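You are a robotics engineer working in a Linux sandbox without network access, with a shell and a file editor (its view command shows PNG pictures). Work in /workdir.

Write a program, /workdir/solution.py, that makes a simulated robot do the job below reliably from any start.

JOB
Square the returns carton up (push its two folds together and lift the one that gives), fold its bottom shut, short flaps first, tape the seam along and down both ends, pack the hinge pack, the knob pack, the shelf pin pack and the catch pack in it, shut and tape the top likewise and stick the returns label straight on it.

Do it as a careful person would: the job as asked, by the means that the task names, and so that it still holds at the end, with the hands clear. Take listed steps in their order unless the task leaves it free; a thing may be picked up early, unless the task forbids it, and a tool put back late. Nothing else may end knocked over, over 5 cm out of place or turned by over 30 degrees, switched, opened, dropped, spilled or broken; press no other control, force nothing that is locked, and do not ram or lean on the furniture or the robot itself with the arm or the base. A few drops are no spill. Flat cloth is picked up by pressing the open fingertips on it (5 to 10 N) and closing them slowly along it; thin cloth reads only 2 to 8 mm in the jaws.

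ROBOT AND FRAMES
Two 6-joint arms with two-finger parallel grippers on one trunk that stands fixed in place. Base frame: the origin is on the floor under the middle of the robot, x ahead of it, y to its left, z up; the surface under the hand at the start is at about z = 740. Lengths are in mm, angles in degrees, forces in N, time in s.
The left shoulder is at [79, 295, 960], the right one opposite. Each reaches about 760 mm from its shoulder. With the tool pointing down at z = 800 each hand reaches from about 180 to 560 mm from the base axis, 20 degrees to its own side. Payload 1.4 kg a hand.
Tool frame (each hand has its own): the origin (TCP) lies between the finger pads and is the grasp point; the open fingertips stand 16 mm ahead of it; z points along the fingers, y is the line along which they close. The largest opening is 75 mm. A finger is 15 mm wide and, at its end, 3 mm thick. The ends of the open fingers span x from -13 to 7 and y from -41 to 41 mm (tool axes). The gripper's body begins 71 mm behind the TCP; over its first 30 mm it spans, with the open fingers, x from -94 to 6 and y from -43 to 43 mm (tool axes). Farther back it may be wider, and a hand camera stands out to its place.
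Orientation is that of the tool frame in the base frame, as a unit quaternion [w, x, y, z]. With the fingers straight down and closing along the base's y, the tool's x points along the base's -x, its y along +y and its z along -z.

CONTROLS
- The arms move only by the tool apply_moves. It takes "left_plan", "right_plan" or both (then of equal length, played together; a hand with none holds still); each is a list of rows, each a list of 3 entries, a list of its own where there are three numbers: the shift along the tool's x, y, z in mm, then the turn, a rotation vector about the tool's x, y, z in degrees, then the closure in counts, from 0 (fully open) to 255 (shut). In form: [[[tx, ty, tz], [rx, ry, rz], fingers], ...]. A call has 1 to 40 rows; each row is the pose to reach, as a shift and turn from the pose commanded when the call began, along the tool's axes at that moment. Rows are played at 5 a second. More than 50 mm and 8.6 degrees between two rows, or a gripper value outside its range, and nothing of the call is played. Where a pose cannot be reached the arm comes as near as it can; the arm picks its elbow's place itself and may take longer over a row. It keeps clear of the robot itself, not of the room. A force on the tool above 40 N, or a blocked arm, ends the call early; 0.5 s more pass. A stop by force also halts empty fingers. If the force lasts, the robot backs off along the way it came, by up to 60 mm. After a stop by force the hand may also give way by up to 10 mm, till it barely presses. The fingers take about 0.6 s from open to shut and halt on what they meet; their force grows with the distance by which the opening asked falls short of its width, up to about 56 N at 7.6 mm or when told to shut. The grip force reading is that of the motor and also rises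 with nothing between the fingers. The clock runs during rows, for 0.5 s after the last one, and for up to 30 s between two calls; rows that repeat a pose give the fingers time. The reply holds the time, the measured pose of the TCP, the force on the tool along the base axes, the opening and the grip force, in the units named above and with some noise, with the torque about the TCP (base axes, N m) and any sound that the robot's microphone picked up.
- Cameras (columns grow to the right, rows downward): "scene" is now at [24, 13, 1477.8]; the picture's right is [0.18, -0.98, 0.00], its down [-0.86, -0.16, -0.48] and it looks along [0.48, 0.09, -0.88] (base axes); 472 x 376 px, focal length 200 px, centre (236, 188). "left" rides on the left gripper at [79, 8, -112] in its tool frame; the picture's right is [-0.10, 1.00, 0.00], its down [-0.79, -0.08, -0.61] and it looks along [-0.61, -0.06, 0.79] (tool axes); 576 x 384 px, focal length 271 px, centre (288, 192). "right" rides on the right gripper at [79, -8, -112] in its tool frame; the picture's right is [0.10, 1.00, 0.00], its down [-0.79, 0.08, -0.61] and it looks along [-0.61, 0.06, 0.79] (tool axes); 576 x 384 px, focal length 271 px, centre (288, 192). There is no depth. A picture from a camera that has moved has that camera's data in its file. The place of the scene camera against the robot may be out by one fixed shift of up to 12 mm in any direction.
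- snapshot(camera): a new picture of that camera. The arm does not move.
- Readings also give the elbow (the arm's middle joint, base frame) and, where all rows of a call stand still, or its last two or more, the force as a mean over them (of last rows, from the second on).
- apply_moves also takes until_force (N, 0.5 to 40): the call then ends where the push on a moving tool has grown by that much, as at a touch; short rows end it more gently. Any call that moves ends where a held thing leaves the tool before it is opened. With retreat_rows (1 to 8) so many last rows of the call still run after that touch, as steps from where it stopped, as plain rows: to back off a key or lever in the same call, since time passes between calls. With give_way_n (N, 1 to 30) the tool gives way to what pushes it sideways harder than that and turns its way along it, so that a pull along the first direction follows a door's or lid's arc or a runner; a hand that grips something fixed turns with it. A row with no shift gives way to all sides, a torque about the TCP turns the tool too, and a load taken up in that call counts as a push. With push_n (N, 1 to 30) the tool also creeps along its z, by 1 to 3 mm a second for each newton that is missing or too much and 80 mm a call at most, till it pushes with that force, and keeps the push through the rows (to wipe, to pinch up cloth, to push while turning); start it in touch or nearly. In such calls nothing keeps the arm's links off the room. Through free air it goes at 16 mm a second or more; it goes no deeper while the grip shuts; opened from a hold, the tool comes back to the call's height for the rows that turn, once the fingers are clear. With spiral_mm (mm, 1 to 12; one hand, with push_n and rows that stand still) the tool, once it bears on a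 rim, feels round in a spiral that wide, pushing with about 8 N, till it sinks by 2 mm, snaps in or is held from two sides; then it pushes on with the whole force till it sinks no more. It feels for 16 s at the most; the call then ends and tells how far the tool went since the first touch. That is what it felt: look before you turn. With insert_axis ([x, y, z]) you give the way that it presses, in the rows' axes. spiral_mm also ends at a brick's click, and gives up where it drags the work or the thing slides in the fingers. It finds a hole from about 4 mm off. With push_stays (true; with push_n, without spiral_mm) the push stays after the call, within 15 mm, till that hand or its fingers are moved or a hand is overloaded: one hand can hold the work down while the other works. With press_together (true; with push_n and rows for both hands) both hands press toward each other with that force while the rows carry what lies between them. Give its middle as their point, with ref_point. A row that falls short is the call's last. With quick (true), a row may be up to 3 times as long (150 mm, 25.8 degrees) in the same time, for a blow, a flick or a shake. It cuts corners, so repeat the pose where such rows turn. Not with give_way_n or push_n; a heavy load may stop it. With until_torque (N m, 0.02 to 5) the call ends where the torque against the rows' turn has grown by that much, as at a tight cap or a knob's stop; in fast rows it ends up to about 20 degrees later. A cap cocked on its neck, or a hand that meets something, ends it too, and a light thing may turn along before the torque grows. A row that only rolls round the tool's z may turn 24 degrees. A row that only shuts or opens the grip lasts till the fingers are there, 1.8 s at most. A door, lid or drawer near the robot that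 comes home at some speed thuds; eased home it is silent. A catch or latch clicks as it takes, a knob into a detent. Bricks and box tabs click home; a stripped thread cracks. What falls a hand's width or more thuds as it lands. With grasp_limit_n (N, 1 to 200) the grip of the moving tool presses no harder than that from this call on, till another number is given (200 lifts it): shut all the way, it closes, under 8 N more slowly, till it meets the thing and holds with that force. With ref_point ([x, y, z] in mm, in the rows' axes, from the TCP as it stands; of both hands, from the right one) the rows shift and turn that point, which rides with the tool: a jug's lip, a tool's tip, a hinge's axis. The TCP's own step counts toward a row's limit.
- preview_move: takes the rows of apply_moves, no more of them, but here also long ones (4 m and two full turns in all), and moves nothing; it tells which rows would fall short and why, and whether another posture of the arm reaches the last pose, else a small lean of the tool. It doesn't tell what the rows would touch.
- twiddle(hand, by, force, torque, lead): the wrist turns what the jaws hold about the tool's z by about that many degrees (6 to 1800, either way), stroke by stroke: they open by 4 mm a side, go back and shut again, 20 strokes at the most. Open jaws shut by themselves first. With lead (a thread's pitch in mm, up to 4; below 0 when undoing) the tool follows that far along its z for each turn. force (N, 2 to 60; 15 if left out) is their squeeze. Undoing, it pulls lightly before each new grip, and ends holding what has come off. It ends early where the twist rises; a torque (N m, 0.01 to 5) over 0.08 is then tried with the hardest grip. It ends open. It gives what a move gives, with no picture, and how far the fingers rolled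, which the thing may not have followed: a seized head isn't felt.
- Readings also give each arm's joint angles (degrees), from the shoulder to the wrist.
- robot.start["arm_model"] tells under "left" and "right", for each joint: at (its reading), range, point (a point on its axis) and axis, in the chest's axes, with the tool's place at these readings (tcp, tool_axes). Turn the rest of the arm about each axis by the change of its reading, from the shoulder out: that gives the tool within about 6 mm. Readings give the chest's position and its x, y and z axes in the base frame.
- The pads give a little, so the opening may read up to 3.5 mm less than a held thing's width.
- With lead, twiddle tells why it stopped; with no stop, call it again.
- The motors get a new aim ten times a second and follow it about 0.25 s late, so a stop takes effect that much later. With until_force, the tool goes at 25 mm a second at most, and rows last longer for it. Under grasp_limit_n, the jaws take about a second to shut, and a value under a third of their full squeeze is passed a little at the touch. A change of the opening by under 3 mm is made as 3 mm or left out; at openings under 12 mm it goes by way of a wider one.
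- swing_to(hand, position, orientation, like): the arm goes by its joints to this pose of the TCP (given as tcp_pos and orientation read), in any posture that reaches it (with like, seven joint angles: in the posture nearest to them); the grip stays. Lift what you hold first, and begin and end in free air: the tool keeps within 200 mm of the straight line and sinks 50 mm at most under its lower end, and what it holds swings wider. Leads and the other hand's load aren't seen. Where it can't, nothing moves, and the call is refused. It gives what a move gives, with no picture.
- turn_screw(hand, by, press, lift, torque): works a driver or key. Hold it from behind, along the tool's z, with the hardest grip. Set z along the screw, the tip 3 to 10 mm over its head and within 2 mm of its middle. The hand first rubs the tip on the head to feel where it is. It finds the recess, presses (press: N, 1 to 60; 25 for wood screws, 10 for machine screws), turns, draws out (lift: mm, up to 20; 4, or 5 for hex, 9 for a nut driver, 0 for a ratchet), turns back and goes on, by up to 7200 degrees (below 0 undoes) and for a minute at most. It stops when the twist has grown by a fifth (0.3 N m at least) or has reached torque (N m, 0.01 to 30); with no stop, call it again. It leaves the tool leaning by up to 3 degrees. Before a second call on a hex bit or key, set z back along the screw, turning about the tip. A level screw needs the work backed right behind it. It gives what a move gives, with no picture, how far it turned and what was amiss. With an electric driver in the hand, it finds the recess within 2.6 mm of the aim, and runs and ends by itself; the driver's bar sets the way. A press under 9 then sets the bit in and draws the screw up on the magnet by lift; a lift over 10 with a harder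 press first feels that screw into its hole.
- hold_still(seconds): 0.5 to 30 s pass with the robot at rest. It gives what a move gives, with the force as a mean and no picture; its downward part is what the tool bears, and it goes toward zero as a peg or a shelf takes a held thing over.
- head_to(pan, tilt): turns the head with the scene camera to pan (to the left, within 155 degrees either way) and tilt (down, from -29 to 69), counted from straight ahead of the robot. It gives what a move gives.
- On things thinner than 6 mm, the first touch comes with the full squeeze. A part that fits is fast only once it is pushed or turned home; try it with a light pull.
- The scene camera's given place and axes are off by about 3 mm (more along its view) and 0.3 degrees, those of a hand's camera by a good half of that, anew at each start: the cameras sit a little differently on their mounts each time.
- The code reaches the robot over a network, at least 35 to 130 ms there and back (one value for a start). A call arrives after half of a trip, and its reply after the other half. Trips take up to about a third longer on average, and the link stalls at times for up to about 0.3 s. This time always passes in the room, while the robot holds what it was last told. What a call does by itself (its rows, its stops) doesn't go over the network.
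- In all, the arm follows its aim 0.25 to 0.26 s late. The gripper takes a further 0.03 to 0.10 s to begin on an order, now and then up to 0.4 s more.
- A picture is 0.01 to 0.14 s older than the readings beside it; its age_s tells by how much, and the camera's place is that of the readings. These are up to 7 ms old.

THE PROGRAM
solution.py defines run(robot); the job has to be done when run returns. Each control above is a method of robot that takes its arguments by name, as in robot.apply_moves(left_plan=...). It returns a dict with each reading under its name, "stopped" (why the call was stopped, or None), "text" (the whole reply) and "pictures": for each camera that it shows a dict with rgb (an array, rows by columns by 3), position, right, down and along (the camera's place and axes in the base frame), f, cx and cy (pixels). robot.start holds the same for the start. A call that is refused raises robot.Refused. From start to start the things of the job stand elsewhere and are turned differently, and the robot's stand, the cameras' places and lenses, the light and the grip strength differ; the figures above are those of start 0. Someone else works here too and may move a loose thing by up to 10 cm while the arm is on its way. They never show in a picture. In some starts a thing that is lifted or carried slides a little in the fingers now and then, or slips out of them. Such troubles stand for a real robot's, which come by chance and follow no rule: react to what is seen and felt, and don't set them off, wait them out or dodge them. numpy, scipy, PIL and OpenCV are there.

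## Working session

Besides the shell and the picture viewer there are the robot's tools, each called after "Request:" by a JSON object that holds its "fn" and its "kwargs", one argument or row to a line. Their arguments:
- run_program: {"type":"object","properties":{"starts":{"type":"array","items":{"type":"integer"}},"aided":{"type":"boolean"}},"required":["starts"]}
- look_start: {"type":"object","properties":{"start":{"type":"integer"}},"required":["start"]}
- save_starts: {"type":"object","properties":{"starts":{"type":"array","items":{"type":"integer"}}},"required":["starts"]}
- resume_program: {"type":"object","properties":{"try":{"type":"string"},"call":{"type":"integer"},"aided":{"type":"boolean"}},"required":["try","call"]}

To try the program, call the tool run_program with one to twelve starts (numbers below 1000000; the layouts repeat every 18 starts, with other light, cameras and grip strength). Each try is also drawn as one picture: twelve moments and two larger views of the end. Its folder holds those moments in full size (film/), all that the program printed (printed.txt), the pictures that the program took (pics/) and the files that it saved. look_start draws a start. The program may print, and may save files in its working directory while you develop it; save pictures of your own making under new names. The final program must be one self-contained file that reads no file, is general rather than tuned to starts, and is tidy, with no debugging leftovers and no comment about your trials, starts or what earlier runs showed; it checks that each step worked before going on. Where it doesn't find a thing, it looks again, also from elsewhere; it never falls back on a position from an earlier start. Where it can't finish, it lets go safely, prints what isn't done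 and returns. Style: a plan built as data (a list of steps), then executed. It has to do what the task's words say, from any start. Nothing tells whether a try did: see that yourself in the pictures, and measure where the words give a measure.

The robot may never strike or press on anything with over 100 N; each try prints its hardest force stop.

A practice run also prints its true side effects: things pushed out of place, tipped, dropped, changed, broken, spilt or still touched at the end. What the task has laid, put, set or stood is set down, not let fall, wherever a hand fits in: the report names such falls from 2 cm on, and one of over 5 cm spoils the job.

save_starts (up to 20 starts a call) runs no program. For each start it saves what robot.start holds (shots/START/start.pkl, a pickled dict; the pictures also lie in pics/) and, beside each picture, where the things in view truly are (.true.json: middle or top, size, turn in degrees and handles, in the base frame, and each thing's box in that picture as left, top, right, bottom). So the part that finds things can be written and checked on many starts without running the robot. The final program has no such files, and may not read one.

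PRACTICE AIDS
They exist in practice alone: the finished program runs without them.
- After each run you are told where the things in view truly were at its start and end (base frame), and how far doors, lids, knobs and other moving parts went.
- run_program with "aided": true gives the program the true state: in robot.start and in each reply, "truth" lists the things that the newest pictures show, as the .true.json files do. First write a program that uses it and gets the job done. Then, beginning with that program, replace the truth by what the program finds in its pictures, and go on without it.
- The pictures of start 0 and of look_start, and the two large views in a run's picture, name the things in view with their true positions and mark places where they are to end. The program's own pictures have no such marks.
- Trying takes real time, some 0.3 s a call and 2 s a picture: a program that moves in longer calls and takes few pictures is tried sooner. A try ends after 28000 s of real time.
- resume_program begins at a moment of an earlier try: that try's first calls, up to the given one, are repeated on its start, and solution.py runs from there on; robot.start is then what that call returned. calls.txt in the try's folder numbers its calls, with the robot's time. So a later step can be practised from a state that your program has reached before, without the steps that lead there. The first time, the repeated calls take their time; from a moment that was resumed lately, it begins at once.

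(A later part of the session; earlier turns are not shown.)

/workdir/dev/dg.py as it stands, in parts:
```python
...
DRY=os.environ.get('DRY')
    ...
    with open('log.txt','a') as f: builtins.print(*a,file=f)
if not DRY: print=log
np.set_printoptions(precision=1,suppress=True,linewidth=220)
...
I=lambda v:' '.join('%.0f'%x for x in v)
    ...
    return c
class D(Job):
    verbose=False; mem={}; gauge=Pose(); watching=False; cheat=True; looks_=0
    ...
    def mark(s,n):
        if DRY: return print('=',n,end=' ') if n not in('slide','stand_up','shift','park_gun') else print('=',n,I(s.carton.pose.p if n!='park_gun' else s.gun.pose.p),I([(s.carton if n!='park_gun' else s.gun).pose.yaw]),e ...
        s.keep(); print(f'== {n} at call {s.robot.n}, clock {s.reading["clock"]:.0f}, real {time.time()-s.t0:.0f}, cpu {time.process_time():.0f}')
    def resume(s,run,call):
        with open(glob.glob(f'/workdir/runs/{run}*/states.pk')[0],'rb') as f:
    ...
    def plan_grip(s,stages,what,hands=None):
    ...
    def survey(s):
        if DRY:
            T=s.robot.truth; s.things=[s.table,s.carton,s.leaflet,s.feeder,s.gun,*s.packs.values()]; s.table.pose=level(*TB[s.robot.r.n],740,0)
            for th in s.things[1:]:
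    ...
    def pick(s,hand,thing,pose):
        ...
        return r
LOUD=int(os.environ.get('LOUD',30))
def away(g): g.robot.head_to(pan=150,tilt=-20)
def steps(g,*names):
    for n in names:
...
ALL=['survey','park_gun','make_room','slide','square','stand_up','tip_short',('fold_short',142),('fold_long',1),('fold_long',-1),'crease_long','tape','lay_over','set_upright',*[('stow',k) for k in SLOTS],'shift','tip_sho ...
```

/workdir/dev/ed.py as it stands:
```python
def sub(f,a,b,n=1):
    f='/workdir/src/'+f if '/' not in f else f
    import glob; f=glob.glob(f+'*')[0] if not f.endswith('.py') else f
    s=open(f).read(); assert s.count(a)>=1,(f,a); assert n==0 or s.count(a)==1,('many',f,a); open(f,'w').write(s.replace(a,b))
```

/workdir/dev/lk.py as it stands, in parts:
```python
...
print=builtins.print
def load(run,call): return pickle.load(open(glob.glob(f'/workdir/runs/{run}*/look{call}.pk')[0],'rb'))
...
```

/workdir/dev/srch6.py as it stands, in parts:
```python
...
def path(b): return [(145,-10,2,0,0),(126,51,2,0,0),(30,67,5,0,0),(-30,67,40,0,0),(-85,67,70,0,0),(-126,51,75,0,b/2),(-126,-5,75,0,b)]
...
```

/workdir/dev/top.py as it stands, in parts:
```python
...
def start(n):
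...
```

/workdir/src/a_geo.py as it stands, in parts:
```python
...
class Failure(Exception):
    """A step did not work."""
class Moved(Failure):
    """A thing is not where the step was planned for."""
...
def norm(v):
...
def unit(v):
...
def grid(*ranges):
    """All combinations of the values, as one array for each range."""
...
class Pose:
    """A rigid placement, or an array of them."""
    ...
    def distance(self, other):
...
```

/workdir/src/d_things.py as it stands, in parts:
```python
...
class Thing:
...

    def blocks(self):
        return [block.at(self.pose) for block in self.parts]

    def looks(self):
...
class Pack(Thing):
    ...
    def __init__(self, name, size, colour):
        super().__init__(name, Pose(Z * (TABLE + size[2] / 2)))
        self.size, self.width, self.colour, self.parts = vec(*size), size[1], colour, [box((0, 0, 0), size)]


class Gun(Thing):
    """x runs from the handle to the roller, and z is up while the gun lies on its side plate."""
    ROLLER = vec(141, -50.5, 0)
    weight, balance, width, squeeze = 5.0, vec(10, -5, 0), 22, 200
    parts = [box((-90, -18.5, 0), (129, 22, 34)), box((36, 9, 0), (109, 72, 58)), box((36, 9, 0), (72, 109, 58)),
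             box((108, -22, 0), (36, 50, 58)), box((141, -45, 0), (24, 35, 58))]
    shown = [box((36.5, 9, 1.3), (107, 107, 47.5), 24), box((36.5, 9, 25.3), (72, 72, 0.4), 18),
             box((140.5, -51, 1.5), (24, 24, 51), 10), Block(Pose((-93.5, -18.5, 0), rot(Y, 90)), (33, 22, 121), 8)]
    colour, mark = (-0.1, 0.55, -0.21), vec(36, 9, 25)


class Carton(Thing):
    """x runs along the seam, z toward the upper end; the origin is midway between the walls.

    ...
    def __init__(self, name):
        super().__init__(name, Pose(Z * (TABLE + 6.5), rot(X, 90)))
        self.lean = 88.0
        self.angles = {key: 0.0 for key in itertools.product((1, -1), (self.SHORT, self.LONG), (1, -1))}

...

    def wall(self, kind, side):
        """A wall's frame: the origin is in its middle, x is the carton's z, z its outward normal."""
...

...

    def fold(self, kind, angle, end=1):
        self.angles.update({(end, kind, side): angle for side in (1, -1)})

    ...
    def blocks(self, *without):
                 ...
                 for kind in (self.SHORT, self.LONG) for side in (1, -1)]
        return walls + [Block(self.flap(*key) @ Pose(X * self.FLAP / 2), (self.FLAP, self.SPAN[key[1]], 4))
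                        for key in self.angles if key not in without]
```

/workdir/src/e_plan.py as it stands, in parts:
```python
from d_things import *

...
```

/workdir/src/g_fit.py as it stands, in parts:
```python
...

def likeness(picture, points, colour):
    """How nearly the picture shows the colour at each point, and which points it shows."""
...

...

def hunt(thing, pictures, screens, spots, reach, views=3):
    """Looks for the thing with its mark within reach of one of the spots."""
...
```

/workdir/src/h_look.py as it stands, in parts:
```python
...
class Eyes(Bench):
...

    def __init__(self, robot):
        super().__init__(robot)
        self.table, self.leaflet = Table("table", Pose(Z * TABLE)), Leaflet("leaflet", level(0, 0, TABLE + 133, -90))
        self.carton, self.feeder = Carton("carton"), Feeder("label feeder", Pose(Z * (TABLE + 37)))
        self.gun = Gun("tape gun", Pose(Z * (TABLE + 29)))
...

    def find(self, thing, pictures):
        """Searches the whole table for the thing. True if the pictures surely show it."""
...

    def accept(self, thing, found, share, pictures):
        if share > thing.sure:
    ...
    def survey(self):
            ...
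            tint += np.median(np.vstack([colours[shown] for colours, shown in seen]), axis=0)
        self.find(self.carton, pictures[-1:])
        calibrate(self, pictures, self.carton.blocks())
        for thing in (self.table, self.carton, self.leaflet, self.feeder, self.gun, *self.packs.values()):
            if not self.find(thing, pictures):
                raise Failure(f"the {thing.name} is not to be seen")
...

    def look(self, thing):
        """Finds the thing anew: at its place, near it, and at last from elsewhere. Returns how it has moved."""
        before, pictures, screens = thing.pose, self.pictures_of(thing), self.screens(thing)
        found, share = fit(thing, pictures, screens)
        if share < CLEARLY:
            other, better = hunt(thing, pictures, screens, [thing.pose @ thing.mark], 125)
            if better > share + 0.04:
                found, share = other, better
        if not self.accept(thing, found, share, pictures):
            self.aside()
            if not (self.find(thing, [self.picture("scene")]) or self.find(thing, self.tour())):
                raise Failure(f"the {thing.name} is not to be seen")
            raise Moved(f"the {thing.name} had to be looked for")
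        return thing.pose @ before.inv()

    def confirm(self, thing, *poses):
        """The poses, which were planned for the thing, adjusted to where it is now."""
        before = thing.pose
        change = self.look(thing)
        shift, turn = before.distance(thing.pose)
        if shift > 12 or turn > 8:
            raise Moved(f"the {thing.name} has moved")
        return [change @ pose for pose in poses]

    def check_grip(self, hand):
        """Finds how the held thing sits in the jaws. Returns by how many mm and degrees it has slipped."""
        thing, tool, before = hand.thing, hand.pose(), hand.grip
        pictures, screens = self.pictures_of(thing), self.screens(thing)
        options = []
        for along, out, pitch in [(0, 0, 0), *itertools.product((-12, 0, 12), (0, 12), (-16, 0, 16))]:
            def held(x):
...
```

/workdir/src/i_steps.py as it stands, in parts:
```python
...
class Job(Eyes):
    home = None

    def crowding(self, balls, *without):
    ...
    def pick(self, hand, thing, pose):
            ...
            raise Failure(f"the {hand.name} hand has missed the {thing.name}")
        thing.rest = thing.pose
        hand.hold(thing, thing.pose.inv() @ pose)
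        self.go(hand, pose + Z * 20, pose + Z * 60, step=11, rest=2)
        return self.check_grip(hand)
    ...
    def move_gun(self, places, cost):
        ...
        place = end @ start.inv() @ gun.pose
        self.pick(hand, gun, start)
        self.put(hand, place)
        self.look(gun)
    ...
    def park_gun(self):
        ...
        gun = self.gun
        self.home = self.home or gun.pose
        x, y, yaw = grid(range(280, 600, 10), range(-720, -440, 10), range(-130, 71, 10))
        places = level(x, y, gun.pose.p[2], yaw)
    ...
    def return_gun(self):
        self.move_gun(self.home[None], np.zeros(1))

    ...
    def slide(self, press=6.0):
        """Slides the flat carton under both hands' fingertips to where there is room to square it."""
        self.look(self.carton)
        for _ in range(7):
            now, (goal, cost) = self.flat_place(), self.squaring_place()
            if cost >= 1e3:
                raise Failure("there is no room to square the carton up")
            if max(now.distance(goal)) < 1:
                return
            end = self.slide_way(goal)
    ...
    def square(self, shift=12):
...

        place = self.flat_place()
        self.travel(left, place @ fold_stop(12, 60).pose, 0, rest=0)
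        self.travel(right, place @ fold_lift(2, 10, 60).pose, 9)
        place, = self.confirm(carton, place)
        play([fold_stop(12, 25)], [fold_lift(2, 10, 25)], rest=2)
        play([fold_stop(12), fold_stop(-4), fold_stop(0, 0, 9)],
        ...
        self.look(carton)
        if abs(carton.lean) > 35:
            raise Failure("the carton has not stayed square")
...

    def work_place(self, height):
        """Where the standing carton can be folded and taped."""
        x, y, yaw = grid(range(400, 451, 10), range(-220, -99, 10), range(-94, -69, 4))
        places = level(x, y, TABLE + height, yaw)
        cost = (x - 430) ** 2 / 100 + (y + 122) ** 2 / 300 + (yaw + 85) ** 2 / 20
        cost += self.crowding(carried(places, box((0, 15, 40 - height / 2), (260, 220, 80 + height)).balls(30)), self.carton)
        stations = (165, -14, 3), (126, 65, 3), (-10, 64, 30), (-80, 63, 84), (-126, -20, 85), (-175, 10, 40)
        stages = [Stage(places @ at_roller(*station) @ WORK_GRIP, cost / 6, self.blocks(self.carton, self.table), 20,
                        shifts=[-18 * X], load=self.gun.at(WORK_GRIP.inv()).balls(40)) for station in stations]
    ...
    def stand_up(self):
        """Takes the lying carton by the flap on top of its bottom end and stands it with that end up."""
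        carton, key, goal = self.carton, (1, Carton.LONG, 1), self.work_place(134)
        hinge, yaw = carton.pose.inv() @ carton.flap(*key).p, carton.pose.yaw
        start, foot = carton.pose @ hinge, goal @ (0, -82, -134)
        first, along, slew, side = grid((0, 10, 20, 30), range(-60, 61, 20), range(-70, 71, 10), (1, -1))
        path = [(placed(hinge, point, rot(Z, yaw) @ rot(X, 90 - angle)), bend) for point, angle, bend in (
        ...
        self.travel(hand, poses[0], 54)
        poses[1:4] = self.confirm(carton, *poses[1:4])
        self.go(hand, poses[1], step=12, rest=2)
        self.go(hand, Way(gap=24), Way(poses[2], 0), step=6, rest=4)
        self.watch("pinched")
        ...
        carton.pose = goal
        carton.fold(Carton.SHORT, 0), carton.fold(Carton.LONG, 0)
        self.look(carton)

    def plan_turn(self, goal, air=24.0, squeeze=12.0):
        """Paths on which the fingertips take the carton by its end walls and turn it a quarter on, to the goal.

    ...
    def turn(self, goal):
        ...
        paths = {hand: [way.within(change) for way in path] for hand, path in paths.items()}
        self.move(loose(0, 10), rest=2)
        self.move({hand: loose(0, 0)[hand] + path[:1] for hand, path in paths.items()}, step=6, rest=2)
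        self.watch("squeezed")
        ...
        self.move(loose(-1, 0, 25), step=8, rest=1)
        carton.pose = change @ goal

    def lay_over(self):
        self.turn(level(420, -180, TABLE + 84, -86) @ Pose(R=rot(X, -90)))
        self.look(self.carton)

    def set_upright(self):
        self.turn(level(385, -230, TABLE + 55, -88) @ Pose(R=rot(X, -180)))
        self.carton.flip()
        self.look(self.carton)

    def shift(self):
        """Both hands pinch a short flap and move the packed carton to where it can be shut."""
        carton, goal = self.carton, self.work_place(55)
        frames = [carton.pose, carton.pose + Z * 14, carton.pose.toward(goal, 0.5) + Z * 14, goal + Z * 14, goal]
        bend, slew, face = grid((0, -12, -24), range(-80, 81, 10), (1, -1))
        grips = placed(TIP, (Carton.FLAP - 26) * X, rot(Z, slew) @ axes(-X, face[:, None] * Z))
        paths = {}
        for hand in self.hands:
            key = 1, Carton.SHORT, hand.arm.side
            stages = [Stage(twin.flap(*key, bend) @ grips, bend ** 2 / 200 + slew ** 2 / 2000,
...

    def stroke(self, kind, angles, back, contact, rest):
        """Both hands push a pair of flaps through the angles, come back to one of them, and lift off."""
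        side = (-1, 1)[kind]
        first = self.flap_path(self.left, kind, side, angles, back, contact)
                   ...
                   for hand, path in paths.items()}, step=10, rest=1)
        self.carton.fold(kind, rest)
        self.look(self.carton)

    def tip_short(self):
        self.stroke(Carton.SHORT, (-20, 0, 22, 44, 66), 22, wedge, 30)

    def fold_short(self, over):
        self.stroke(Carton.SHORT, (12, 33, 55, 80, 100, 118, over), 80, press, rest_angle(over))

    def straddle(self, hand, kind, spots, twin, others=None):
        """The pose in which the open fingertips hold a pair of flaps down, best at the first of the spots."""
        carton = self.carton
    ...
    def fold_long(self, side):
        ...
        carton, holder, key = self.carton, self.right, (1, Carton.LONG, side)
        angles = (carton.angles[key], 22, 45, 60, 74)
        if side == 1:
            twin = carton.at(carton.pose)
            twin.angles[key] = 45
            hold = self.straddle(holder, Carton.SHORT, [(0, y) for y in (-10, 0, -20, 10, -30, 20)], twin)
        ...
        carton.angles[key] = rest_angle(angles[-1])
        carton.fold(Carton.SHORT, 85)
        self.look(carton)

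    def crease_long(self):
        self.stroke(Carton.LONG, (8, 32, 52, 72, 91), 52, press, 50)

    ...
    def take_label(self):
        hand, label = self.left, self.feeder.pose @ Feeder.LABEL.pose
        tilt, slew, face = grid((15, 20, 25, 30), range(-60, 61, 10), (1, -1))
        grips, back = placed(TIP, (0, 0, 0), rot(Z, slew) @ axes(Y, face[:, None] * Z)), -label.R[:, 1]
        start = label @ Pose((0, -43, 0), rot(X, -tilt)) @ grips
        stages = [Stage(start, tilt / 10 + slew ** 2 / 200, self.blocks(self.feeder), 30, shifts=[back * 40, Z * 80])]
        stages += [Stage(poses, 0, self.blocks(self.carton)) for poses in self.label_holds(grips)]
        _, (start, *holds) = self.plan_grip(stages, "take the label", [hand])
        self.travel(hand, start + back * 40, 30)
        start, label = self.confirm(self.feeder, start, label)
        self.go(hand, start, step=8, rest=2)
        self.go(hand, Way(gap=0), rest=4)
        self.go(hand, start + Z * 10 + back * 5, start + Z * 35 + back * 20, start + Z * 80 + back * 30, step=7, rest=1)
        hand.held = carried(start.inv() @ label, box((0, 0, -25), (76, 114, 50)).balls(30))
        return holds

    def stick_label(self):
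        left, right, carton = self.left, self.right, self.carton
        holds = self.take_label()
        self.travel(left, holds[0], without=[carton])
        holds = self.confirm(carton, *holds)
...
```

```bash
cd /workdir; ./lg
```

```text
/workdir/runs/091_start5
   look 344 sl 0.83 knob p 354 339 759 y-10 ERR 1 1 0|0 0 0 moved 1 0
   look 349 sl 0.81 knob p 355 339 811 y-10 ERR 0 0 -2|0 0 -0 moved 5 1
      slip 5 1 gap 49.2/20
   look 352 sl 0.84 knob p 383 -20 812 y15 ERR 2 -0 -4|-0 -1 0 tilt1 moved 2 0
      slip 2 0 gap 49.2/20
   look 358 sl 0.84 knob p 379 -20 759 y15 ERR -0 -1 0|0 -0 0 moved 1 0
   look 362 sr 0.84 knob p 379 -20 759 y15 ERR -0 -1 0|0 -0 -0 moved 0 0
   look 367 sr 0.81 knob p 382 -21 812 y15 ERR 2 -0 -1|-0 0 -1 moved 3 0
      slip 3 0 gap 49.2/20
   look 370 sr 0.82 knob p 375 -201 948 y88 ERR -0 -1 -2|-15 0 -0 tilt14 moved 1 0
      slip 1 0 gap 49.2/20
   look 372 sr 0.73 carton 374 -231 797 y-92 [-1 1 -0 0 2] ERR -1 -1 2|0 0 -2 [-0 1 1 0 1] moved 0 0
   look 378 sr 0.82 knob p 416 -207 769 y-94 ERR -1 -3 3|0 0 -1 tilt6 moved 11 2
== stow knob pack at call 378, clock 657, real 90, cpu 6
   look 382 sl 0.80 shelf  509 292 755 y-94 ERR 0 1 0|0 0 1 moved 2 1
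   look 387 sl 0.79 shelf  509 293 806 y-94 ERR 1 3 -3|-1 0 1 moved 5 1
      slip 5 1 gap 43.8/21
   look 390 sl 0.82 shelf  380 21 806 y150 ERR 1 -1 -4|-2 -4 1 tilt6 moved 6 5
      slip 6 5 gap 43.8/21
   look 396 sl 0.81 shelf  381 21 755 y151 ERR 1 1 0|-0 0 -0 moved 2 1
   look 400 sr 0.79 shelf  381 21 755 y151 ERR -0 1 0|-0 0 -0 moved 1 0
   look 405 sr 0.79 shelf  379 18 804 y150 ERR -1 1 -3|1 2 0 tilt1 moved 4 2
      slip 3 2 gap 43.8/20
   look 408 sr 0.80 shelf  374 -248 955 y89 ERR -0 -1 -2|6 -1 -0 tilt5 moved 2 1
      slip 1 1 gap 43.8/21
   look 410 sr 0.73 carton 373 -231 797 y-91 [-1 1 -0 -0 2] ERR -1 -1 2|0 0 -1 [0 1 0 0 1] moved 1 0
   look 416 sr 0.78 shelf  346 -287 765 y-93 ERR -1 -1 3|0 0 1 moved 3 1
== stow shelf pin pack at call 416, clock 726, real 183, cpu 11
   look 420 sl 0.83 catch  431 122 758 y-7 ERR 0 -0 0|0 0 0 moved 1 0
   look 425 sl 0.83 catch  434 122 810 y-8 ERR 3 -0 -2|0 -0 -0 tilt1 moved 4 1
      slip 4 1 gap 48.9/20
   look 428 sl 0.83 catch  381 37 813 y45 ERR 3 1 -3|-1 0 -0 tilt1 moved 1 1
      slip 1 1 gap 48.9/20
   look 434 sl 0.80 catch  378 38 758 y44 ERR 1 -0 0|-0 0 -0 moved 3 1
   look 438 sr 0.82 catch  377 38 758 y44 ERR 1 -1 0|-0 0 -1 moved 1 0
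   look 443 sr 0.81 catch  380 40 812 y45 ERR -0 1 -1|-0 -0 -1 moved 5 0
      slip 5 0 gap 48.9/20
   look 446 sr 0.80 catch  374 -201 950 y88 ERR -0 0 -2|-12 1 -0 tilt11 moved 2 1
      slip 2 1 gap 48.9/19
   look 448 sr 0.72 carton 374 -231 797 y-91 [-1 1 -1 -0 2] ERR -1 -1 2|0 0 -1 [0 1 -0 0 1] moved 1 0
   look 454 sr 0.82 catch  349 -204 767 y-89 ERR -0 -2 3|-0 0 0 tilt6 moved 3 3
== stow catch pack at call 454, clock 790, real 275, cpu 16
   look 460 slr 0.73 carton 375 -231 795 y-92 [-2 0 -2 1 1] ERR 1 -1 -0|0 0 -2 [-1 0 -0 1 -0] moved 2 1
   ## 463 pinched carton 375 -230 795 y-90 [-1 -0 1 -0 1] z 0 0 100 F 2 -4 -1 | -0 -0 5
   ## 465 lifted carton 452 -197 813 y-92 [-1 0 -2 -0 1] z -1 -2 100 F -3 4 -4 | -5 0 -4
   look 471 slr 0.72 carton 449 -197 793 y-93 [-1 -1 -0 -0 1] ERR 3 -1 -2|0 0 -1 [0 -1 -0 -0 -0] moved 4 1
== shift at call 471, clock 819, real 326, cpu 18
  plan l fold the flaps: cost 33 room 12 21 16 12 22 clear 27 13 12 8 7
   look 476 slr 0.74 carton 447 -197 795 y-94 [-1 -1 0 1 1] ERR 1 -1 0|0 0 -2 [-1 -1 1 1 -0] moved 3 1
   ## 478 0 carton 446 -196 795 y-92 [-1 -0 -0 -0 1] z 0 0 100 F -4 1 2 | 0 -1 -2
   ## 480 22 carton 446 -196 795 y-92 [-1 16 14 -0 1] z 0 0 100 F -4 4 4 | -1 -0 5
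   ## 482 44 carton 446 -196 795 y-92 [-1 38 35 -0 1] z 0 0 100 F -4 2 5 | -0 -0 3
   ## 484 66 carton 446 -196 795 y-92 [-1 60 58 -0 1] z 0 0 100 F -3 2 4 | -5 1 4
   look 488 slr 0.77 carton 446 -197 796 y-94 [-1 29 28 1 1] ERR 0 -1 1|0 0 -1 [-1 -0 -0 1 -0] moved 1 0
== tip_short at call 488, clock 842, real 361, cpu 20
   look 494 slr 0.76 carton 445 -196 794 y-93 [-1 28 28 -0 2] ERR -1 0 -1|0 0 -1 [-0 -1 0 0 1] moved 3 0
   ## 496 33 carton 446 -196 795 y-92 [-1 34 29 -0 1] z 0 0 100 F -4 3 1 | 2 -2 1
   ## 498 55 carton 446 -196 795 y-92 [-1 57 58 -0 1] z 0 0 100 F 3 1 4 | -3 -1 2
   ## 500 80 carton 446 -196 795 y-92 [-1 79 79 -0 1] z 0 0 100 F -0 1 5 | 1 0 4
   ## 502 100 carton 446 -196 795 y-92 [-1 100 103 -0 1] z 0 0 100 F 0 -1 4 | -2 1 4
   ## 504 118 carton 446 -196 795 y-92 [-1 118 124 -0 1] z 0 0 100 F -1 -1 4 | -1 1 4
   ## 506 134 carton 446 -196 795 y-92 [-1 134 136 -0 1] z 0 0 100 F -4 2 2 | 0 3 6
   look 510 slr 0.78 carton 446 -197 796 y-93 [-1 71 73 0 1] ERR 0 -1 1|0 0 -1 [-0 -1 0 1 -0] moved 2 0
== fold_short 134 at call 510, clock 870, real 408, cpu 24
   look 514 sr 0.75 carton 446 -197 795 y-94 [-1 71 72 -0 2] ERR -0 -1 -0|0 0 -2 [-0 -0 -0 0 1] moved 1 0
   ## 516 held carton 446 -196 795 y-92 [-1 97 97 -0 1] z 0 0 100 F 0 1 -1 | -0 -0 4
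   ## 520 pinched carton 446 -197 795 y-93 [-1 97 97 0 1] z 0 0 100 F -5 3 0 | -1 -2 2
   ## 522 45 carton 446 -197 795 y-93 [-1 97 97 43 1] z 0 0 100 F 1 1 3 | 1 0 2
   ## 526 74 carton 447 -197 795 y-93 [-1 88 89 73 1] z 0 0 100 F -2 1 4 | -0 0 -0
   look 531 sl 0.81 carton 448 -201 795 y-94 [-1 85 86 36 2] ERR -1 -1 -0|0 0 -1 [-1 0 -1 0 1] moved 4 1
== fold_long 1 at call 531, clock 908, real 473, cpu 25
   look 534 sl 0.81 carton 449 -201 796 y-94 [0 86 86 36 -0] ERR -0 -1 1|0 0 -1 [1 1 0 1 -1] moved 1 1
   ## 537 pinched carton 450 -199 795 y-93 [-1 85 86 35 1] z 0 0 100 F -3 3 2 | -0 1 0
   ## 539 45 carton 455 -204 795 y-93 [-0 87 86 35 41] z 0 0 100 F -2 1 2 | 1 0 -0
   ## 541 74 carton 456 -204 795 y-92 [-0 89 88 35 71] z 0 0 100 F -4 2 3 | 1 1 -0
   look 546 sl 0.82 carton 454 -203 797 y-93 [1 87 87 37 34] ERR -1 -2 2|0 0 -1 [1 1 1 2 -1] moved 6 1
== fold_long -1 at call 546, clock 928, real 508, cpu 27
   look 551 slr 0.79 carton 454 -200 794 y-94 [0 83 83 35 34] ERR -0 0 -1|0 0 -2 [0 -3 -3 0 -0] moved 4 1
   ## 553 32 carton 454 -201 795 y-92 [-0 86 86 35 35] z 0 0 100 F 4 -3 -1 | -3 -0 0
   ## 555 52 carton 454 -201 795 y-92 [-0 88 88 61 55] z 0 0 100 F 8 -4 2 | -5 -1 4
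   ## 557 72 carton 454 -201 795 y-92 [-0 83 89 69 75] z 0 0 100 F -2 3 3 | -3 1 4
   ## 559 91 carton 454 -201 795 y-92 [-0 83 90 85 90] z 0 0 100 F -2 1 7 | -4 -0 9
   look 563 slr 0.81 carton 453 -201 796 y-94 [0 86 85 45 48] ERR -2 -0 1|0 0 -1 [1 -1 -2 1 1] moved 3 1
== crease_long at call 563, clock 950, real 539, cpu 30
   look 566 sr 0.80 tape g 342 -659 769 y21 ERR -0 0 0|-0 0 -0 moved 2 1
   look 571 sr 0.80 tape g 340 -663 825 y20 ERR -1 -0 0|-1 2 -1 tilt1 moved 1 1
      slip 1 1 gap 21.9/56
   look 574 sl 0.83 carton 453 -203 794 y-93 [0 87 87 44 46] ERR -1 -2 -1|0 0 -1 [0 -1 -0 -0 -0] moved 3 0
[576] r p=422 -642 919 e=-0 0 -0|-0 0 -0 F=0 -1 -1 g=0/30 q=-51 24 99 19 80 63
    STOP 576 stopped in row 9 (right hand): the held thing left the tool; the commanded pose is now the measured one
  FAILED tape a move was cut short: stopped in row 9 (right hand): the held thing left the tool; the commanded pose is now the measured one
976.2
```

```bash
cd /workdir; cp -r src bak/src_1500; python3 - <<'E'
import sys; sys.path.insert(0,'dev')
from ed import sub
sub('g_fit','''def likeness(''','''def support(block, pictures, screens):
    """How much better than chance the pictures show the block's edges."""
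    total, count = 0.0, 30
    for picture in pictures:
        picture = picture.coarse(block.pose.p, 3)
        points, across, _ = outline([block], picture, screens)
        pixels = picture.project(points)
        columns, rows = np.round(pixels[picture.shows(pixels)]).astype(int).T
        total += picture.wide_edges[layers(across[picture.shows(pixels)]), rows, columns].sum()
        count += len(rows)
    return total / (127 * count)


def likeness(''')
E
cat > /tmp/t.py <<'E'
import sys; sys.path[:0]=['/workdir/dev','/workdir']
from lk import *
for run in ('086','088','089','091'):
  for f in sorted(glob.glob(f'/workdir/runs/{run}*/look*.pk'),key=lambda s:int(re.findall(r'look(\d+)',s)[0])):
    d=pickle.load(open(f,'rb')); c=d['found']
    if c.name!='carton' or c.pose.R[2,2]<.9 or not d['true']: continue
    t=time.time(); o=''
    for key in list(c.angles)[:4]:
        A=np.arange(-24,100,4); tr=d['true'].angles[key]
        S=np.array([support(Block(c.flap(*key,a)@Pose(X*40.5),(81,c.SPAN[key[1]],4)),d['pictures'],c.blocks(key)+d['screens']) for a in A])
        near=abs(A-tr)<9; far=abs(A-tr)>14
        o+=f' | {tr:3.0f}: {S[near].max():.2f} {S[far].max():.2f}@{A[far][S[far].argmax()]:3d}'+('!' if S[far].max()>S[near].max() else ' ')
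    print(run,re.findall(r'look(\d+)',f)[0],''.join(p.camera[0] for p in d['pictures']).ljust(3),o,'%.1f'%(time.time()-t))
E
python3 /tmp/t.py
```

```text
086 114 sl   |  -0: 0.47 0.25@-16  |  -1: 0.36 0.13@ 80  |  -6: 0.46 0.22@ 84  |   0: 0.50 0.19@ 44  0.9
088 114 sl   |  -0: 0.52 0.27@ 16  |  -0: 0.49 0.20@-24  |  -9: 0.51 0.27@  8  |   0: 0.47 0.18@ 28  0.7
088 121 slr  |  -0: 0.37 0.15@-16  |  -0: 0.41 0.12@ 96  |  -9: 0.53 0.20@ 12  |   0: 0.42 0.11@-24  1.3
088 133 slr  |  29: 0.46 0.25@ -8  |  24: 0.36 0.23@ -4  | -10: 0.47 0.17@ 88  |  -2: 0.41 0.12@ 88  1.2
088 139 slr  |  29: 0.51 0.33@ -8  |  24: 0.37 0.24@  8  | -10: 0.54 0.26@ 24  |  -2: 0.50 0.20@ 16  1.1
088 155 slr  |  76: 0.50 0.21@ -4  |  78: 0.32 0.24@ 64  | -10: 0.46 0.30@-24  |  -2: 0.40 0.18@ 92  1.2
088 159 sr   |  76: 0.30 0.20@  4  |  78: 0.29 0.26@  0  | -10: 0.35 0.30@ 88  |  -2: 0.37 0.19@ 64  0.8
088 176 sl   |  88: 0.42 0.23@ 28  |  83: 0.43 0.33@ 68  |  36: 0.56 0.36@ 96  |  -2: 0.44 0.30@ 84  0.9
088 179 sl   |  88: 0.43 0.22@ 28  |  83: 0.38 0.32@ 64  |  36: 0.56 0.29@ 20  |  -2: 0.47 0.20@ 84  0.9
088 191 sl   |  87: 0.41 0.23@ 12  |  87: 0.47 0.29@ -8  |  27: 0.48 0.28@ 92  |  35: 0.49 0.36@ 84  0.9
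088 196 slr  |  87: 0.40 0.23@ 28  |  87: 0.37 0.30@ 72  |  27: 0.52 0.24@ 12  |  35: 0.43 0.29@ -8  1.1
088 208 slr  |  88: 0.30 0.26@ 36  |  88: 0.34 0.29@ -8  |  46: 0.45 0.26@ 28  |  46: 0.45 0.32@ 32  1.1
088 219 sl   |  88: 0.33 0.17@ 44  |  88: 0.29 0.23@ -8  |  46: 0.43 0.21@ 20  |  46: 0.48 0.32@ 32  0.9
088 224 sl   |  90: 0.26 0.38@ 32! |  90: 0.20 0.14@ 64  |  90: 0.43 0.26@ 28  |  90: 0.41 0.34@ 20  0.9
089 259 slr  |  90: 0.21 0.26@ 28! |  90: 0.31 0.34@ -8! |  90: 0.44 0.45@ 72! |  90: 0.31 0.39@  4! 1.2
089 302 slr  |   0: 0.37 0.18@ 72  |  -1: 0.38 0.20@-16  |  -0: 0.48 0.28@ 36  |   1: 0.42 0.27@ 56  1.1
091 372 sr   |   0: 0.00 0.14@ 68! |  -1: 0.36 0.17@-16  |  -0: 0.20 0.22@ 76! |   1: 0.36 0.23@-24  0.9
091 410 sr   |   0: 0.00 0.11@ 40! |  -1: 0.37 0.24@ 16  |  -0: 0.21 0.21@ 68! |   1: 0.37 0.25@ 20  0.9
091 448 sr   |   0: 0.00 0.11@ 52! |  -1: 0.35 0.21@ 16  |  -0: 0.19 0.25@ 72! |   1: 0.34 0.22@ 44  0.9
091 460 slr  |   0: 0.36 0.18@ 96  |  -1: 0.32 0.09@ 96  |  -0: 0.44 0.31@-16  |   1: 0.34 0.15@ 88  1.3
091 471 slr  |  -0: 0.41 0.20@ 40  |  -0: 0.36 0.12@-24  |  -0: 0.47 0.25@-16  |   1: 0.35 0.16@ 32  1.0
091 476 slr  |  -0: 0.44 0.24@-16  |  -0: 0.29 0.14@ 56  |  -0: 0.46 0.20@ 92  |   1: 0.43 0.19@ 16  1.1
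091 488 slr  |  29: 0.37 0.19@ 44  |  28: 0.44 0.17@ -8  |  -0: 0.43 0.20@-24  |   1: 0.45 0.20@ 92  1.0
091 494 slr  |  29: 0.45 0.34@  0  |  28: 0.31 0.25@ -4  |  -0: 0.51 0.29@ 16  |   1: 0.51 0.32@ 16  1.0
091 510 slr  |  72: 0.43 0.25@ 52  |  73: 0.37 0.19@ -4  |  -0: 0.48 0.21@-16  |   1: 0.44 0.22@ 36  1.1
091 514 sr   |  72: 0.23 0.25@ -4! |  73: 0.37 0.36@ -4  |  -0: 0.32 0.31@ 28  |   1: 0.38 0.16@ 56  0.8
091 531 sl   |  85: 0.51 0.23@ 24  |  86: 0.45 0.35@ -4  |  35: 0.60 0.50@ 84  |   1: 0.49 0.44@ 84  0.8
091 534 sl   |  85: 0.50 0.21@ 24  |  86: 0.42 0.37@  0  |  35: 0.59 0.46@ 88  |   1: 0.51 0.38@ 88  0.8
091 546 sl   |  86: 0.44 0.18@ 12  |  86: 0.42 0.35@ -4  |  35: 0.54 0.42@ 88  |  35: 0.43 0.37@ 84  0.8
091 551 slr  |  86: 0.30 0.19@ 20  |  86: 0.33 0.31@ -4  |  35: 0.53 0.36@ 16  |  35: 0.45 0.31@ 72  1.0
091 563 slr  |  87: 0.10 0.22@ 12! |  87: 0.24 0.40@ -8! |  44: 0.46 0.23@ 64  |  46: 0.44 0.30@ 32  1.0
091 574 sl   |  87: 0.31 0.19@ 36  |  87: 0.29 0.19@ 68  |  44: 0.41 0.21@ 92  |  46: 0.45 0.34@ 32  0.8
```

```bash
cd /workdir; python3 - <<'E'
import sys; sys.path.insert(0,'dev')
from ed import sub
# things
sub('d_things','''    def blocks(self):
        return [block.at(self.pose) for block in self.parts]
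''','''    def variants(self):
        """The ways in which it may lie after a fall."""
        return [self]

    def blocks(self):
        return [block.at(self.pose) for block in self.parts]
''')
sub('d_things','''[box((0, 0, 0), size)]
''','''[box((0, 0, 0), size)]

    def variants(self):
        length, width, height = sorted(self.size, reverse=True)
        packs = [Pack(self.name, size, self.colour)
                 for size in ((length, width, height), (length, height, width), (width, height, length))]
        return [pack.at(level(*self.pose.p[:2], pack.pose.p[2], self.pose.yaw)) for pack in packs]


class Label(Thing):
    """As an obstacle it is as thick as its free end may droop."""
    parts, width = [box((0, 0, -25), (76, 114, 50))], 0
''')
sub('d_things','''vec(36, 9, 25)
''','''vec(36, 9, 25)

    def variants(self):
        return [self.at(level(*self.pose.p[:2], TABLE + 29, self.pose.yaw) @ Pose(R=rot(X, roll))) for roll in (0, 180)]
''')
sub('d_things','''        self.lean = 88.0
''','''        self.lean, self.guesses = 88.0, []
''')
sub('d_things','''    def wall(self, kind, side):''','''    def variants(self):
        return [self, *self.guesses]

    def sheared(self, lean):
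        return self.changed(vec(0, 0, 0, 0, lean - self.lean))

    def folded(self, kind):
        """The lesser angle of a pair of flaps of the upper end."""
        return min(self.angles[1, kind, side] for side in (1, -1))

    def wall(self, kind, side):''')
sub('d_things','''        return walls + [Block(self.flap(*key) @ Pose(X * self.FLAP / 2), (self.FLAP, self.SPAN[key[1]], 4))
                        for key in self.angles if key not in without]''','''        return walls + [self.leaf(key) for key in self.angles if key not in without]''')
sub('d_things','''    def fold(self, kind''','''    def leaf(self, key, angle=None):
        return Block(self.flap(*key, angle) @ Pose(X * self.FLAP / 2), (self.FLAP, self.SPAN[key[1]], 4))

    def fold(self, kind''')
# looking
s=open('src/h_look.py').read()
a=s.index('    def find(self'); b=s.index('    def accept(')
s=s[:a]+'''    def find(self, thing, pictures, variants):
        """Searches the whole table for the thing. True if the pictures surely show it."""
        others, options = self.screens(thing), []
        for twin in variants:
            if thing.colour:
                spots = spots_of(twin, pictures, self.table.looks()[0], others, 3)
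                options.append(hunt(twin, pictures, others, spots, 20 + 0.6 * norm(twin.parts[0].half)))
            else:
                found, _ = hunt(twin, pictures[-1:], others, [(500, -180)], 300)
                options.append(fit(found, best_views(found, pictures, 6), others))
        return self.accept(thing, *likeliest(options), pictures)

'''+s[b:]
a=s.index('    def look(self'); b=s.index('    def confirm(')
s=s[:a]+'''    def look(self, thing):
        """Finds the thing anew: at its place, near it, and at last from elsewhere. Returns how it has moved."""
        before, pictures, screens = thing.pose, self.pictures_of(thing), self.screens(thing)
        options = [fit(thing, pictures, screens)]
        if options[0][1] < CLEARLY:
            options += [hunt(twin, pictures, screens, [twin.pose @ twin.mark], 125) for twin in thing.variants()]
        if not self.accept(thing, *likeliest(options), pictures):
            self.seek(thing)
            raise Moved(f"the {thing.name} had to be looked for")
        return thing.pose @ before.inv()

    def seek(self, thing):
        self.aside()
        if not (self.find(thing, [self.picture("scene")], thing.variants())
                or self.find(thing, self.tour(), thing.variants())):
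            raise Failure(f"the {thing.name} is not to be seen")

    def look_at_flaps(self):
        """Finds the carton and its upper flaps, however far these are from where they should be."""
        carton, angles = self.carton, np.arange(-24, 93, 4)
        self.look(carton)
        pictures, screens = self.pictures_of(carton), self.screens(carton)
        covered = max(carton.angles[1, Carton.LONG, side] for side in (1, -1)) > 20
        for key in itertools.product([1], (Carton.SHORT, Carton.LONG)[covered:], (1, -1)):
            others = carton.blocks(key) + screens
            score = np.array([support(carton.leaf(key, angle), pictures, others) for angle in angles])
            if score.max() > max(0.33, score[np.abs(angles - carton.angles[key]) < 7].max(initial=0) + 0.15):
                carton.angles[key] = float(angles[score.argmax()])

'''+s[b:]
s=s.replace('''        self.find(self.carton, pictures[-1:])''','''        self.find(self.carton, pictures[-1:], [self.carton])''').replace('if not self.find(thing, pictures):','if not self.find(thing, pictures, [thing]):')
s=s.replace('''        before = thing.pose
        change = self.look(thing)
        shift, turn = before.distance(thing.pose)
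        if shift > 12 or turn > 8:''','''        before, parts = thing.pose, thing.parts
        change = self.look(thing)
        shift, turn = before.distance(thing.pose)
        if shift > 12 or turn > 8 or thing.parts is not parts:''')
open('src/h_look.py','w').write(s)
sub('g_fit','''def hunt(''','''def likeliest(options):
    """Of fits (thing, share), the first one unless another is clearly better."""
    best = max(options, key=lambda option: option[1])
    return best if best[1] > options[0][1] + 0.04 else options[0]


def hunt(''')
# steps
sub('i_steps','''        self.home = self.home or gun.pose
''','')
sub('i_steps','''        self.pick(hand, gun, start)
''','''        self.pick(hand, gun, start)
''')
sub('i_steps','''        thing.rest = thing.pose
''','''        thing.rest = thing.pose
        self.homes.setdefault(thing.name, thing.pose)
''')
sub('i_steps','''    home = None
''','''    def __init__(self, robot):
        super().__init__(robot)
        self.homes = {}
''')
sub('i_steps','self.move_gun(self.home[None], np.zeros(1))','self.move_gun(self.homes[self.gun.name][None], np.zeros(1))')
sub('i_steps','''        self.look(self.carton)
        for _ in range(7):
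''','''        self.look(self.carton)
        for _ in range(8):
''')
sub('i_steps','''            if max(now.distance(goal)) < 1:
                return''','''            if max(now.distance(goal)) < 1 or self.carton.lean < 75:
                return''')
sub('i_steps','''        place = self.flat_place()
        self.travel(left, place @ fold_stop(12, 60).pose, 0, rest=0)
        self.travel(right, place @ fold_lift(2, 10, 60).pose, 9)
        place, = self.confirm(carton, place)
''','''        if carton.lean < 35:
            return
        place = self.flat_place()
        self.travel(left, place @ fold_stop(12, 60).pose, 0, rest=0)
        self.travel(right, place @ fold_lift(2, 10, 60).pose, 9)
        place, = self.confirm(carton, place)
        carton.guesses = [carton.sheared(lean) for lean in (88, 65, 40, 10)]
''')
sub('i_steps','''        if abs(carton.lean) > 35:''','''        if carton.lean > 35:''')
sub('i_steps','''    def work_place(self, height):
        """Where the standing carton can be folded and taped."""
        x, y, yaw = grid(range(400, 451, 10), range(-220, -99, 10), range(-94, -69, 4))
        places = level(x, y, TABLE + height, yaw)
        cost = (x - 430) ** 2 / 100 + (y + 122) ** 2 / 300 + (yaw + 85) ** 2 / 20
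''','''    def work_place(self, height):
        """Where the standing carton can be folded and taped; its own place if that is nearly as good as any."""
        now = self.carton.pose
        x, y, yaw = np.column_stack([(*now.p[:2], now.yaw), grid(range(400, 451, 10), range(-220, -99, 10), range(-94, -69, 4))])
        places = level(x, y, TABLE + height, yaw)
        cost = (x - 430) ** 2 / 100 + (y + 122) ** 2 / 300 + (yaw + 85) ** 2 / 20
        cost[0] += -15 if now.R[2, 2] > 0.9 else 1e3
''')
sub('i_steps','''        carton, key, goal = self.carton, (1, Carton.LONG, 1), self.work_place(134)
''','''        carton, key, goal = self.carton, (1, Carton.LONG, 1), self.work_place(134)
        if carton.pose.R[2, 2] > 0.9:
            return
''')
sub('i_steps','''        poses[1:4] = self.confirm(carton, *poses[1:4])
''','''        poses[1:4] = self.confirm(carton, *poses[1:4])
        carton.guesses = [carton.at(carton.pose), carton.at(goal)]
''')
sub('i_steps','''        carton.fold(Carton.SHORT, 0), carton.fold(Carton.LONG, 0)
        self.look(carton)
''','''        carton.fold(Carton.SHORT, 0), carton.fold(Carton.LONG, 0)
        self.look(carton)
        if carton.pose.R[2, 2] < 0.9:
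            raise Failure("the carton has not stood up")
''')
sub('i_steps','''        self.move(loose(0, 10), rest=2)
''','''        carton.guesses = [carton.at(carton.pose), carton.at(goal)]
        self.move(loose(0, 10), rest=2)
''')
sub('i_steps','''        carton.pose = change @ goal

    def lay_over(self):
        self.turn(level(420, -180, TABLE + 84, -86) @ Pose(R=rot(X, -90)))
        self.look(self.carton)

    def set_upright(self):
        self.turn(level(385, -230, TABLE + 55, -88) @ Pose(R=rot(X, -180)))
        self.carton.flip()
        self.look(self.carton)

    def shift(self):
        """Both hands pinch a short flap and move the packed carton to where it can be shut."""
        carton, goal = self.carton, self.work_place(55)
''','''        carton.pose = change @ goal
        self.look(carton)
        if carton.pose.distance(goal)[1] > 45:
            raise Failure("the carton has not turned")

    def turn_over(self):
        """Sets the carton on its taped bottom, in two quarter turns."""
        carton = self.carton
        if carton.pose.R[2, 2] > 0.5:
            self.turn(level(420, -180, TABLE + 84, -86) @ Pose(R=rot(X, -90)))
        if carton.pose.R[2, 2] > -0.5:
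            self.turn(level(385, -230, TABLE + 55, -88) @ Pose(R=rot(X, -180)))
        carton.flip()

    def shift(self, height):
        """Both hands pinch a short flap and move the open carton to where it can be shut."""
        carton, goal = self.carton, self.work_place(height)
        if max(carton.pose.distance(goal)) < 6 or carton.folded(Carton.SHORT) > 15:
            return
''')
sub('i_steps','''        self.carton.fold(kind, rest)
        self.look(self.carton)

    def tip_short(self):
        self.stroke(Carton.SHORT, (-20, 0, 22, 44, 66), 22, wedge, 30)

    def fold_short(self, over):
        self.stroke(Carton.SHORT, (12, 33, 55, 80, 100, 118, over), 80, press, rest_angle(over))
''','''        self.carton.fold(kind, rest)
        self.look_at_flaps()
        if self.carton.folded(kind) < least:
            raise Failure("a flap has not stayed folded")

    def tip_short(self):
        self.stroke(Carton.SHORT, (-20, 0, 22, 44, 66), 22, wedge, 30, 16)

    def fold_short(self, over):
        self.stroke(Carton.SHORT, (12, 33, 55, 80, 100, 118, over), 80, press, rest_angle(over), 60)
''')
sub('i_steps','''    def stroke(self, kind, angles, back, contact, rest):
        """Both hands push a pair of flaps through the angles, come back to one of them, and lift off."""
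''','''    def stroke(self, kind, angles, back, contact, rest, least):
        """Both hands push a pair of flaps through the angles, come back to one of them, and lift off."""
        if self.carton.folded(kind) >= least:
            return
''')
sub('i_steps','press, 50)','press, 47, 40)')
sub('i_steps','''        angles = (carton.angles[key], 22, 45, 60, 74)
''','''        angles = (carton.angles[key], 22, 45, 60, 74)
        if angles[0] >= 20:
            return
''')
sub('i_steps','''        carton.fold(Carton.SHORT, 85)
        self.look(carton)
''','''        carton.fold(Carton.SHORT, 85)
        self.look_at_flaps()
        if carton.angles[key] < 20:
            raise Failure("a long flap has not stayed folded")
''')
sub('i_steps','''        hand, label = self.left, self.feeder.pose @ Feeder.LABEL.pose
''','''        hand, label = self.left, self.feeder.pose @ Feeder.LABEL.pose
        if hand.thing:
            return
''')
sub('i_steps','''        _, (start, *holds) = self.plan_grip(stages, "take the label", [hand])
''','''        start = self.plan_grip(stages, "take the label", [hand])[1][0]
        grip = grips[norm(stages[0].poses.p - start.p + stages[0].poses.R[..., 0] - start.R[:, 0]).argmin()]
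''')
sub('i_steps','''        start, label = self.confirm(self.feeder, start, label)
''','''        start, = self.confirm(self.feeder, start)
''')
sub('i_steps','''        hand.held = carried(start.inv() @ label, box((0, 0, -25), (76, 114, 50)).balls(30))
        return holds
''','''        hand.hold(Label("label", label), Pose((0, -43, 0)) @ grip)
''')
sub('i_steps','''        holds = self.take_label()
''','''        holds = self.label_holds(Pose(R=left.grip.R, p=left.grip.p + 43 * Y))
''')
open('src/j_run.py','w').write('''from i_steps import *


# ---------------------------------------------------------------- the plan and its execution

# Each step: what it does, and its actions. An action skips what is done already and checks its own result.
PLAN = [
    ("find the things", [("survey",)]),
    ("lay the tape gun ready", [("park_gun",)]),
    ("square the carton up", [("make_room",), ("slide",), ("square",)]),
    ("stand it bottom up", [("stand_up",)]),
    ("fold the bottom shut", [("shift", 134), ("tip_short",), ("fold_short", 142),
                              ("fold_long", 1), ("fold_long", -1), ("crease_long",)]),
    ("tape the bottom", [("tape",)]),
    ("turn the carton over", [("turn_over",)]),
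    *[(f"pack the {name}", [("stow", name)]) for name in SLOTS],
    ("fold the top shut", [("shift", 55), ("tip_short",), ("fold_short", 134),
                           ("fold_long", 1), ("fold_long", -1), ("crease_long",)]),
    ("tape the top", [("tape",)]),
    ("stick the label on", [("take_label",), ("stick_label",)]),
    ("put the tape gun back", [("return_gun",)]),
]
ATTEMPTS = 6


class Worker(Job):
    """Carries out steps, and starts a step afresh when something has gone wrong in it."""

    def __init__(self, robot):
        super().__init__(robot)
        self.lost = []

    def withdraw(self, hand):
        """Takes the push off, opens empty fingers a little, and backs off the way that has most room."""
        now = hand.pose()
        gap = hand.aim.gap if hand.thing else min(75, hand.gap + 16)
        self.go(hand, Way(now, gap), rest=2)
        ways = unit(np.array([Z, Z - now.R[:, 2], -now.R[:, 2]]))
        stages = [Stage(now + ways * far, 0, self.blocks(*self.lost), gap, leeway=15) for far in (20, 40, 60)]
        cost = sum(rate(hand, [stage]) for stage in stages)
        if hand.arm.inverse(now + ways[cost.argmin()] * 60)[1] > 3:
            self.go(hand, now + ways[cost.argmin()] * 60, step=15, rest=1)

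    def free_hands(self):
        """Notes what has been dropped, takes the hands off the work, and sets down what they still hold."""
        for hand in self.hands:
            if not hand.thing:
                hand.let_go()
            elif abs(hand.gap + 2 - hand.thing.width) > 8:
                self.lost.append(hand.thing)
                hand.let_go()
        for hand in self.hands:
            self.withdraw(hand)
        for hand in self.hands:
            if hand.thing in self.things:
                self.put(hand, hand.thing.rest)
        self.aside()

    def recover(self):
        self.free_hands()
        if self.carton in self.things:
            self.look(self.carton)
            if self.carton.pose.R[2, 2] > 0.9:
                self.look_at_flaps()
        while self.lost:
            self.seek(self.lost[-1])
            self.lost.pop()

    def act(self, action, *details):
        getattr(self, action)(*details)
        self.carton.guesses = []

    def carry_out(self, words, actions):
        for attempt in range(ATTEMPTS):
            try:
                if attempt:
                    self.recover()
                for action in actions:
                    self.act(*action)
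                return True
            except (Failure, self.robot.Refused) as trouble:
                print(f"{words}: {trouble}")
        return False

    def work(self, plan):
        """Returns the steps that are not done."""
        left = list(plan)
        while left and self.carry_out(*left[0]):
            left.pop(0)
        self.carry_out("take the hands away", [("free_hands" if left else "aside",)])
        return left


def run(robot):
    left = Worker(robot).work(PLAN)
    print("Not done: " + "; ".join(words for words, _ in left) if left else "The job is done.")
''')
# dev layer
s=open('dev/dg.py').read()
s=s.replace('class D(Job):','class D(Worker):')
s=s.replace('''if not DRY: print=log''','''if not DRY: print=_last.print=log''')
a=s.index('def steps(')
s=s[:a]+'''def steps(g,a=0,b=99):
    try: left=g.work(PLAN[a:b])
    except Exception: import traceback; print(traceback.format_exc()[-900:]); left=[('crash',0)]
    print('END',g.robot.n,'%.0f'%g.reading['clock'],'NOT DONE '+left[0][0] if left else 'done')
'''
s=s.replace('''    def resume(s,run,call):''','''    def act(s,*a):
        n=s.robot.n; super().act(*a)
        if s.robot.n>n or DRY: s.mark(' '.join(map(str,a)))
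    def recover(s):
        if DRY: raise Failure('dry')
        super().recover(); s.mark('recovered')
    def carry_out(s,words,actions):
        print(f'STEP {[p[0] for p in PLAN+[(words,0)]].index(words)} {words} {s.robot.n}') if not DRY else 0; return super().carry_out(words,actions)
    def look_at_flaps(s):
        if DRY: return
        b=dict(s.carton.angles); super().look_at_flaps()
        if max(abs(b[k]-s.carton.angles[k]) for k in b)>13: print('   flaps',I(list(b.values())[:4]),'->',I(list(s.carton.angles.values())[:4]))
    def resume(s,run,call):''')
s=s.replace("'slide','stand_up','shift','park_gun'","'slide','stand_up','shift 55','park_gun'")
s=s.replace("s.things=[s.table","s.carton.turn=60; s.things=[s.table")
s=s.replace('LOUD=int(','if DRY: _last.ATTEMPTS=1\nLOUD=int(')
open('dev/dg.py','w').write(s)
s=open('mk').read().replace("steps(g,*ALL[$3:$4]); print(g.reading['clock'])","steps(g,$3,$4)").replace('${C:-True}','${C:-False}').replace('${W:-True}','${W:-False}')
open('mk','w').write(s)
E
./mk - 0 0 99; LOUD=70 ./dr 5
```

```text
#### layout 5
= survey = park_gun 350 -660 769 20 = make_room = slide 410 -210 746 -90 = square = stand_up 450 -130 874 -86 = shift 134 = tip_short = fold_short 142 = fold_long 1 = fold_long -1 = crease_long = tape = turn_over = stow hinge pack = stow knob pack = stow shelf pin pack = stow catch pack = shift 55 440 -220 795 -94 = tip_short = fold_short 134 = fold_long 1 = fold_long -1 = crease_long = tape = take_label = stick_label = return_gun = aside END 330 886 done
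```

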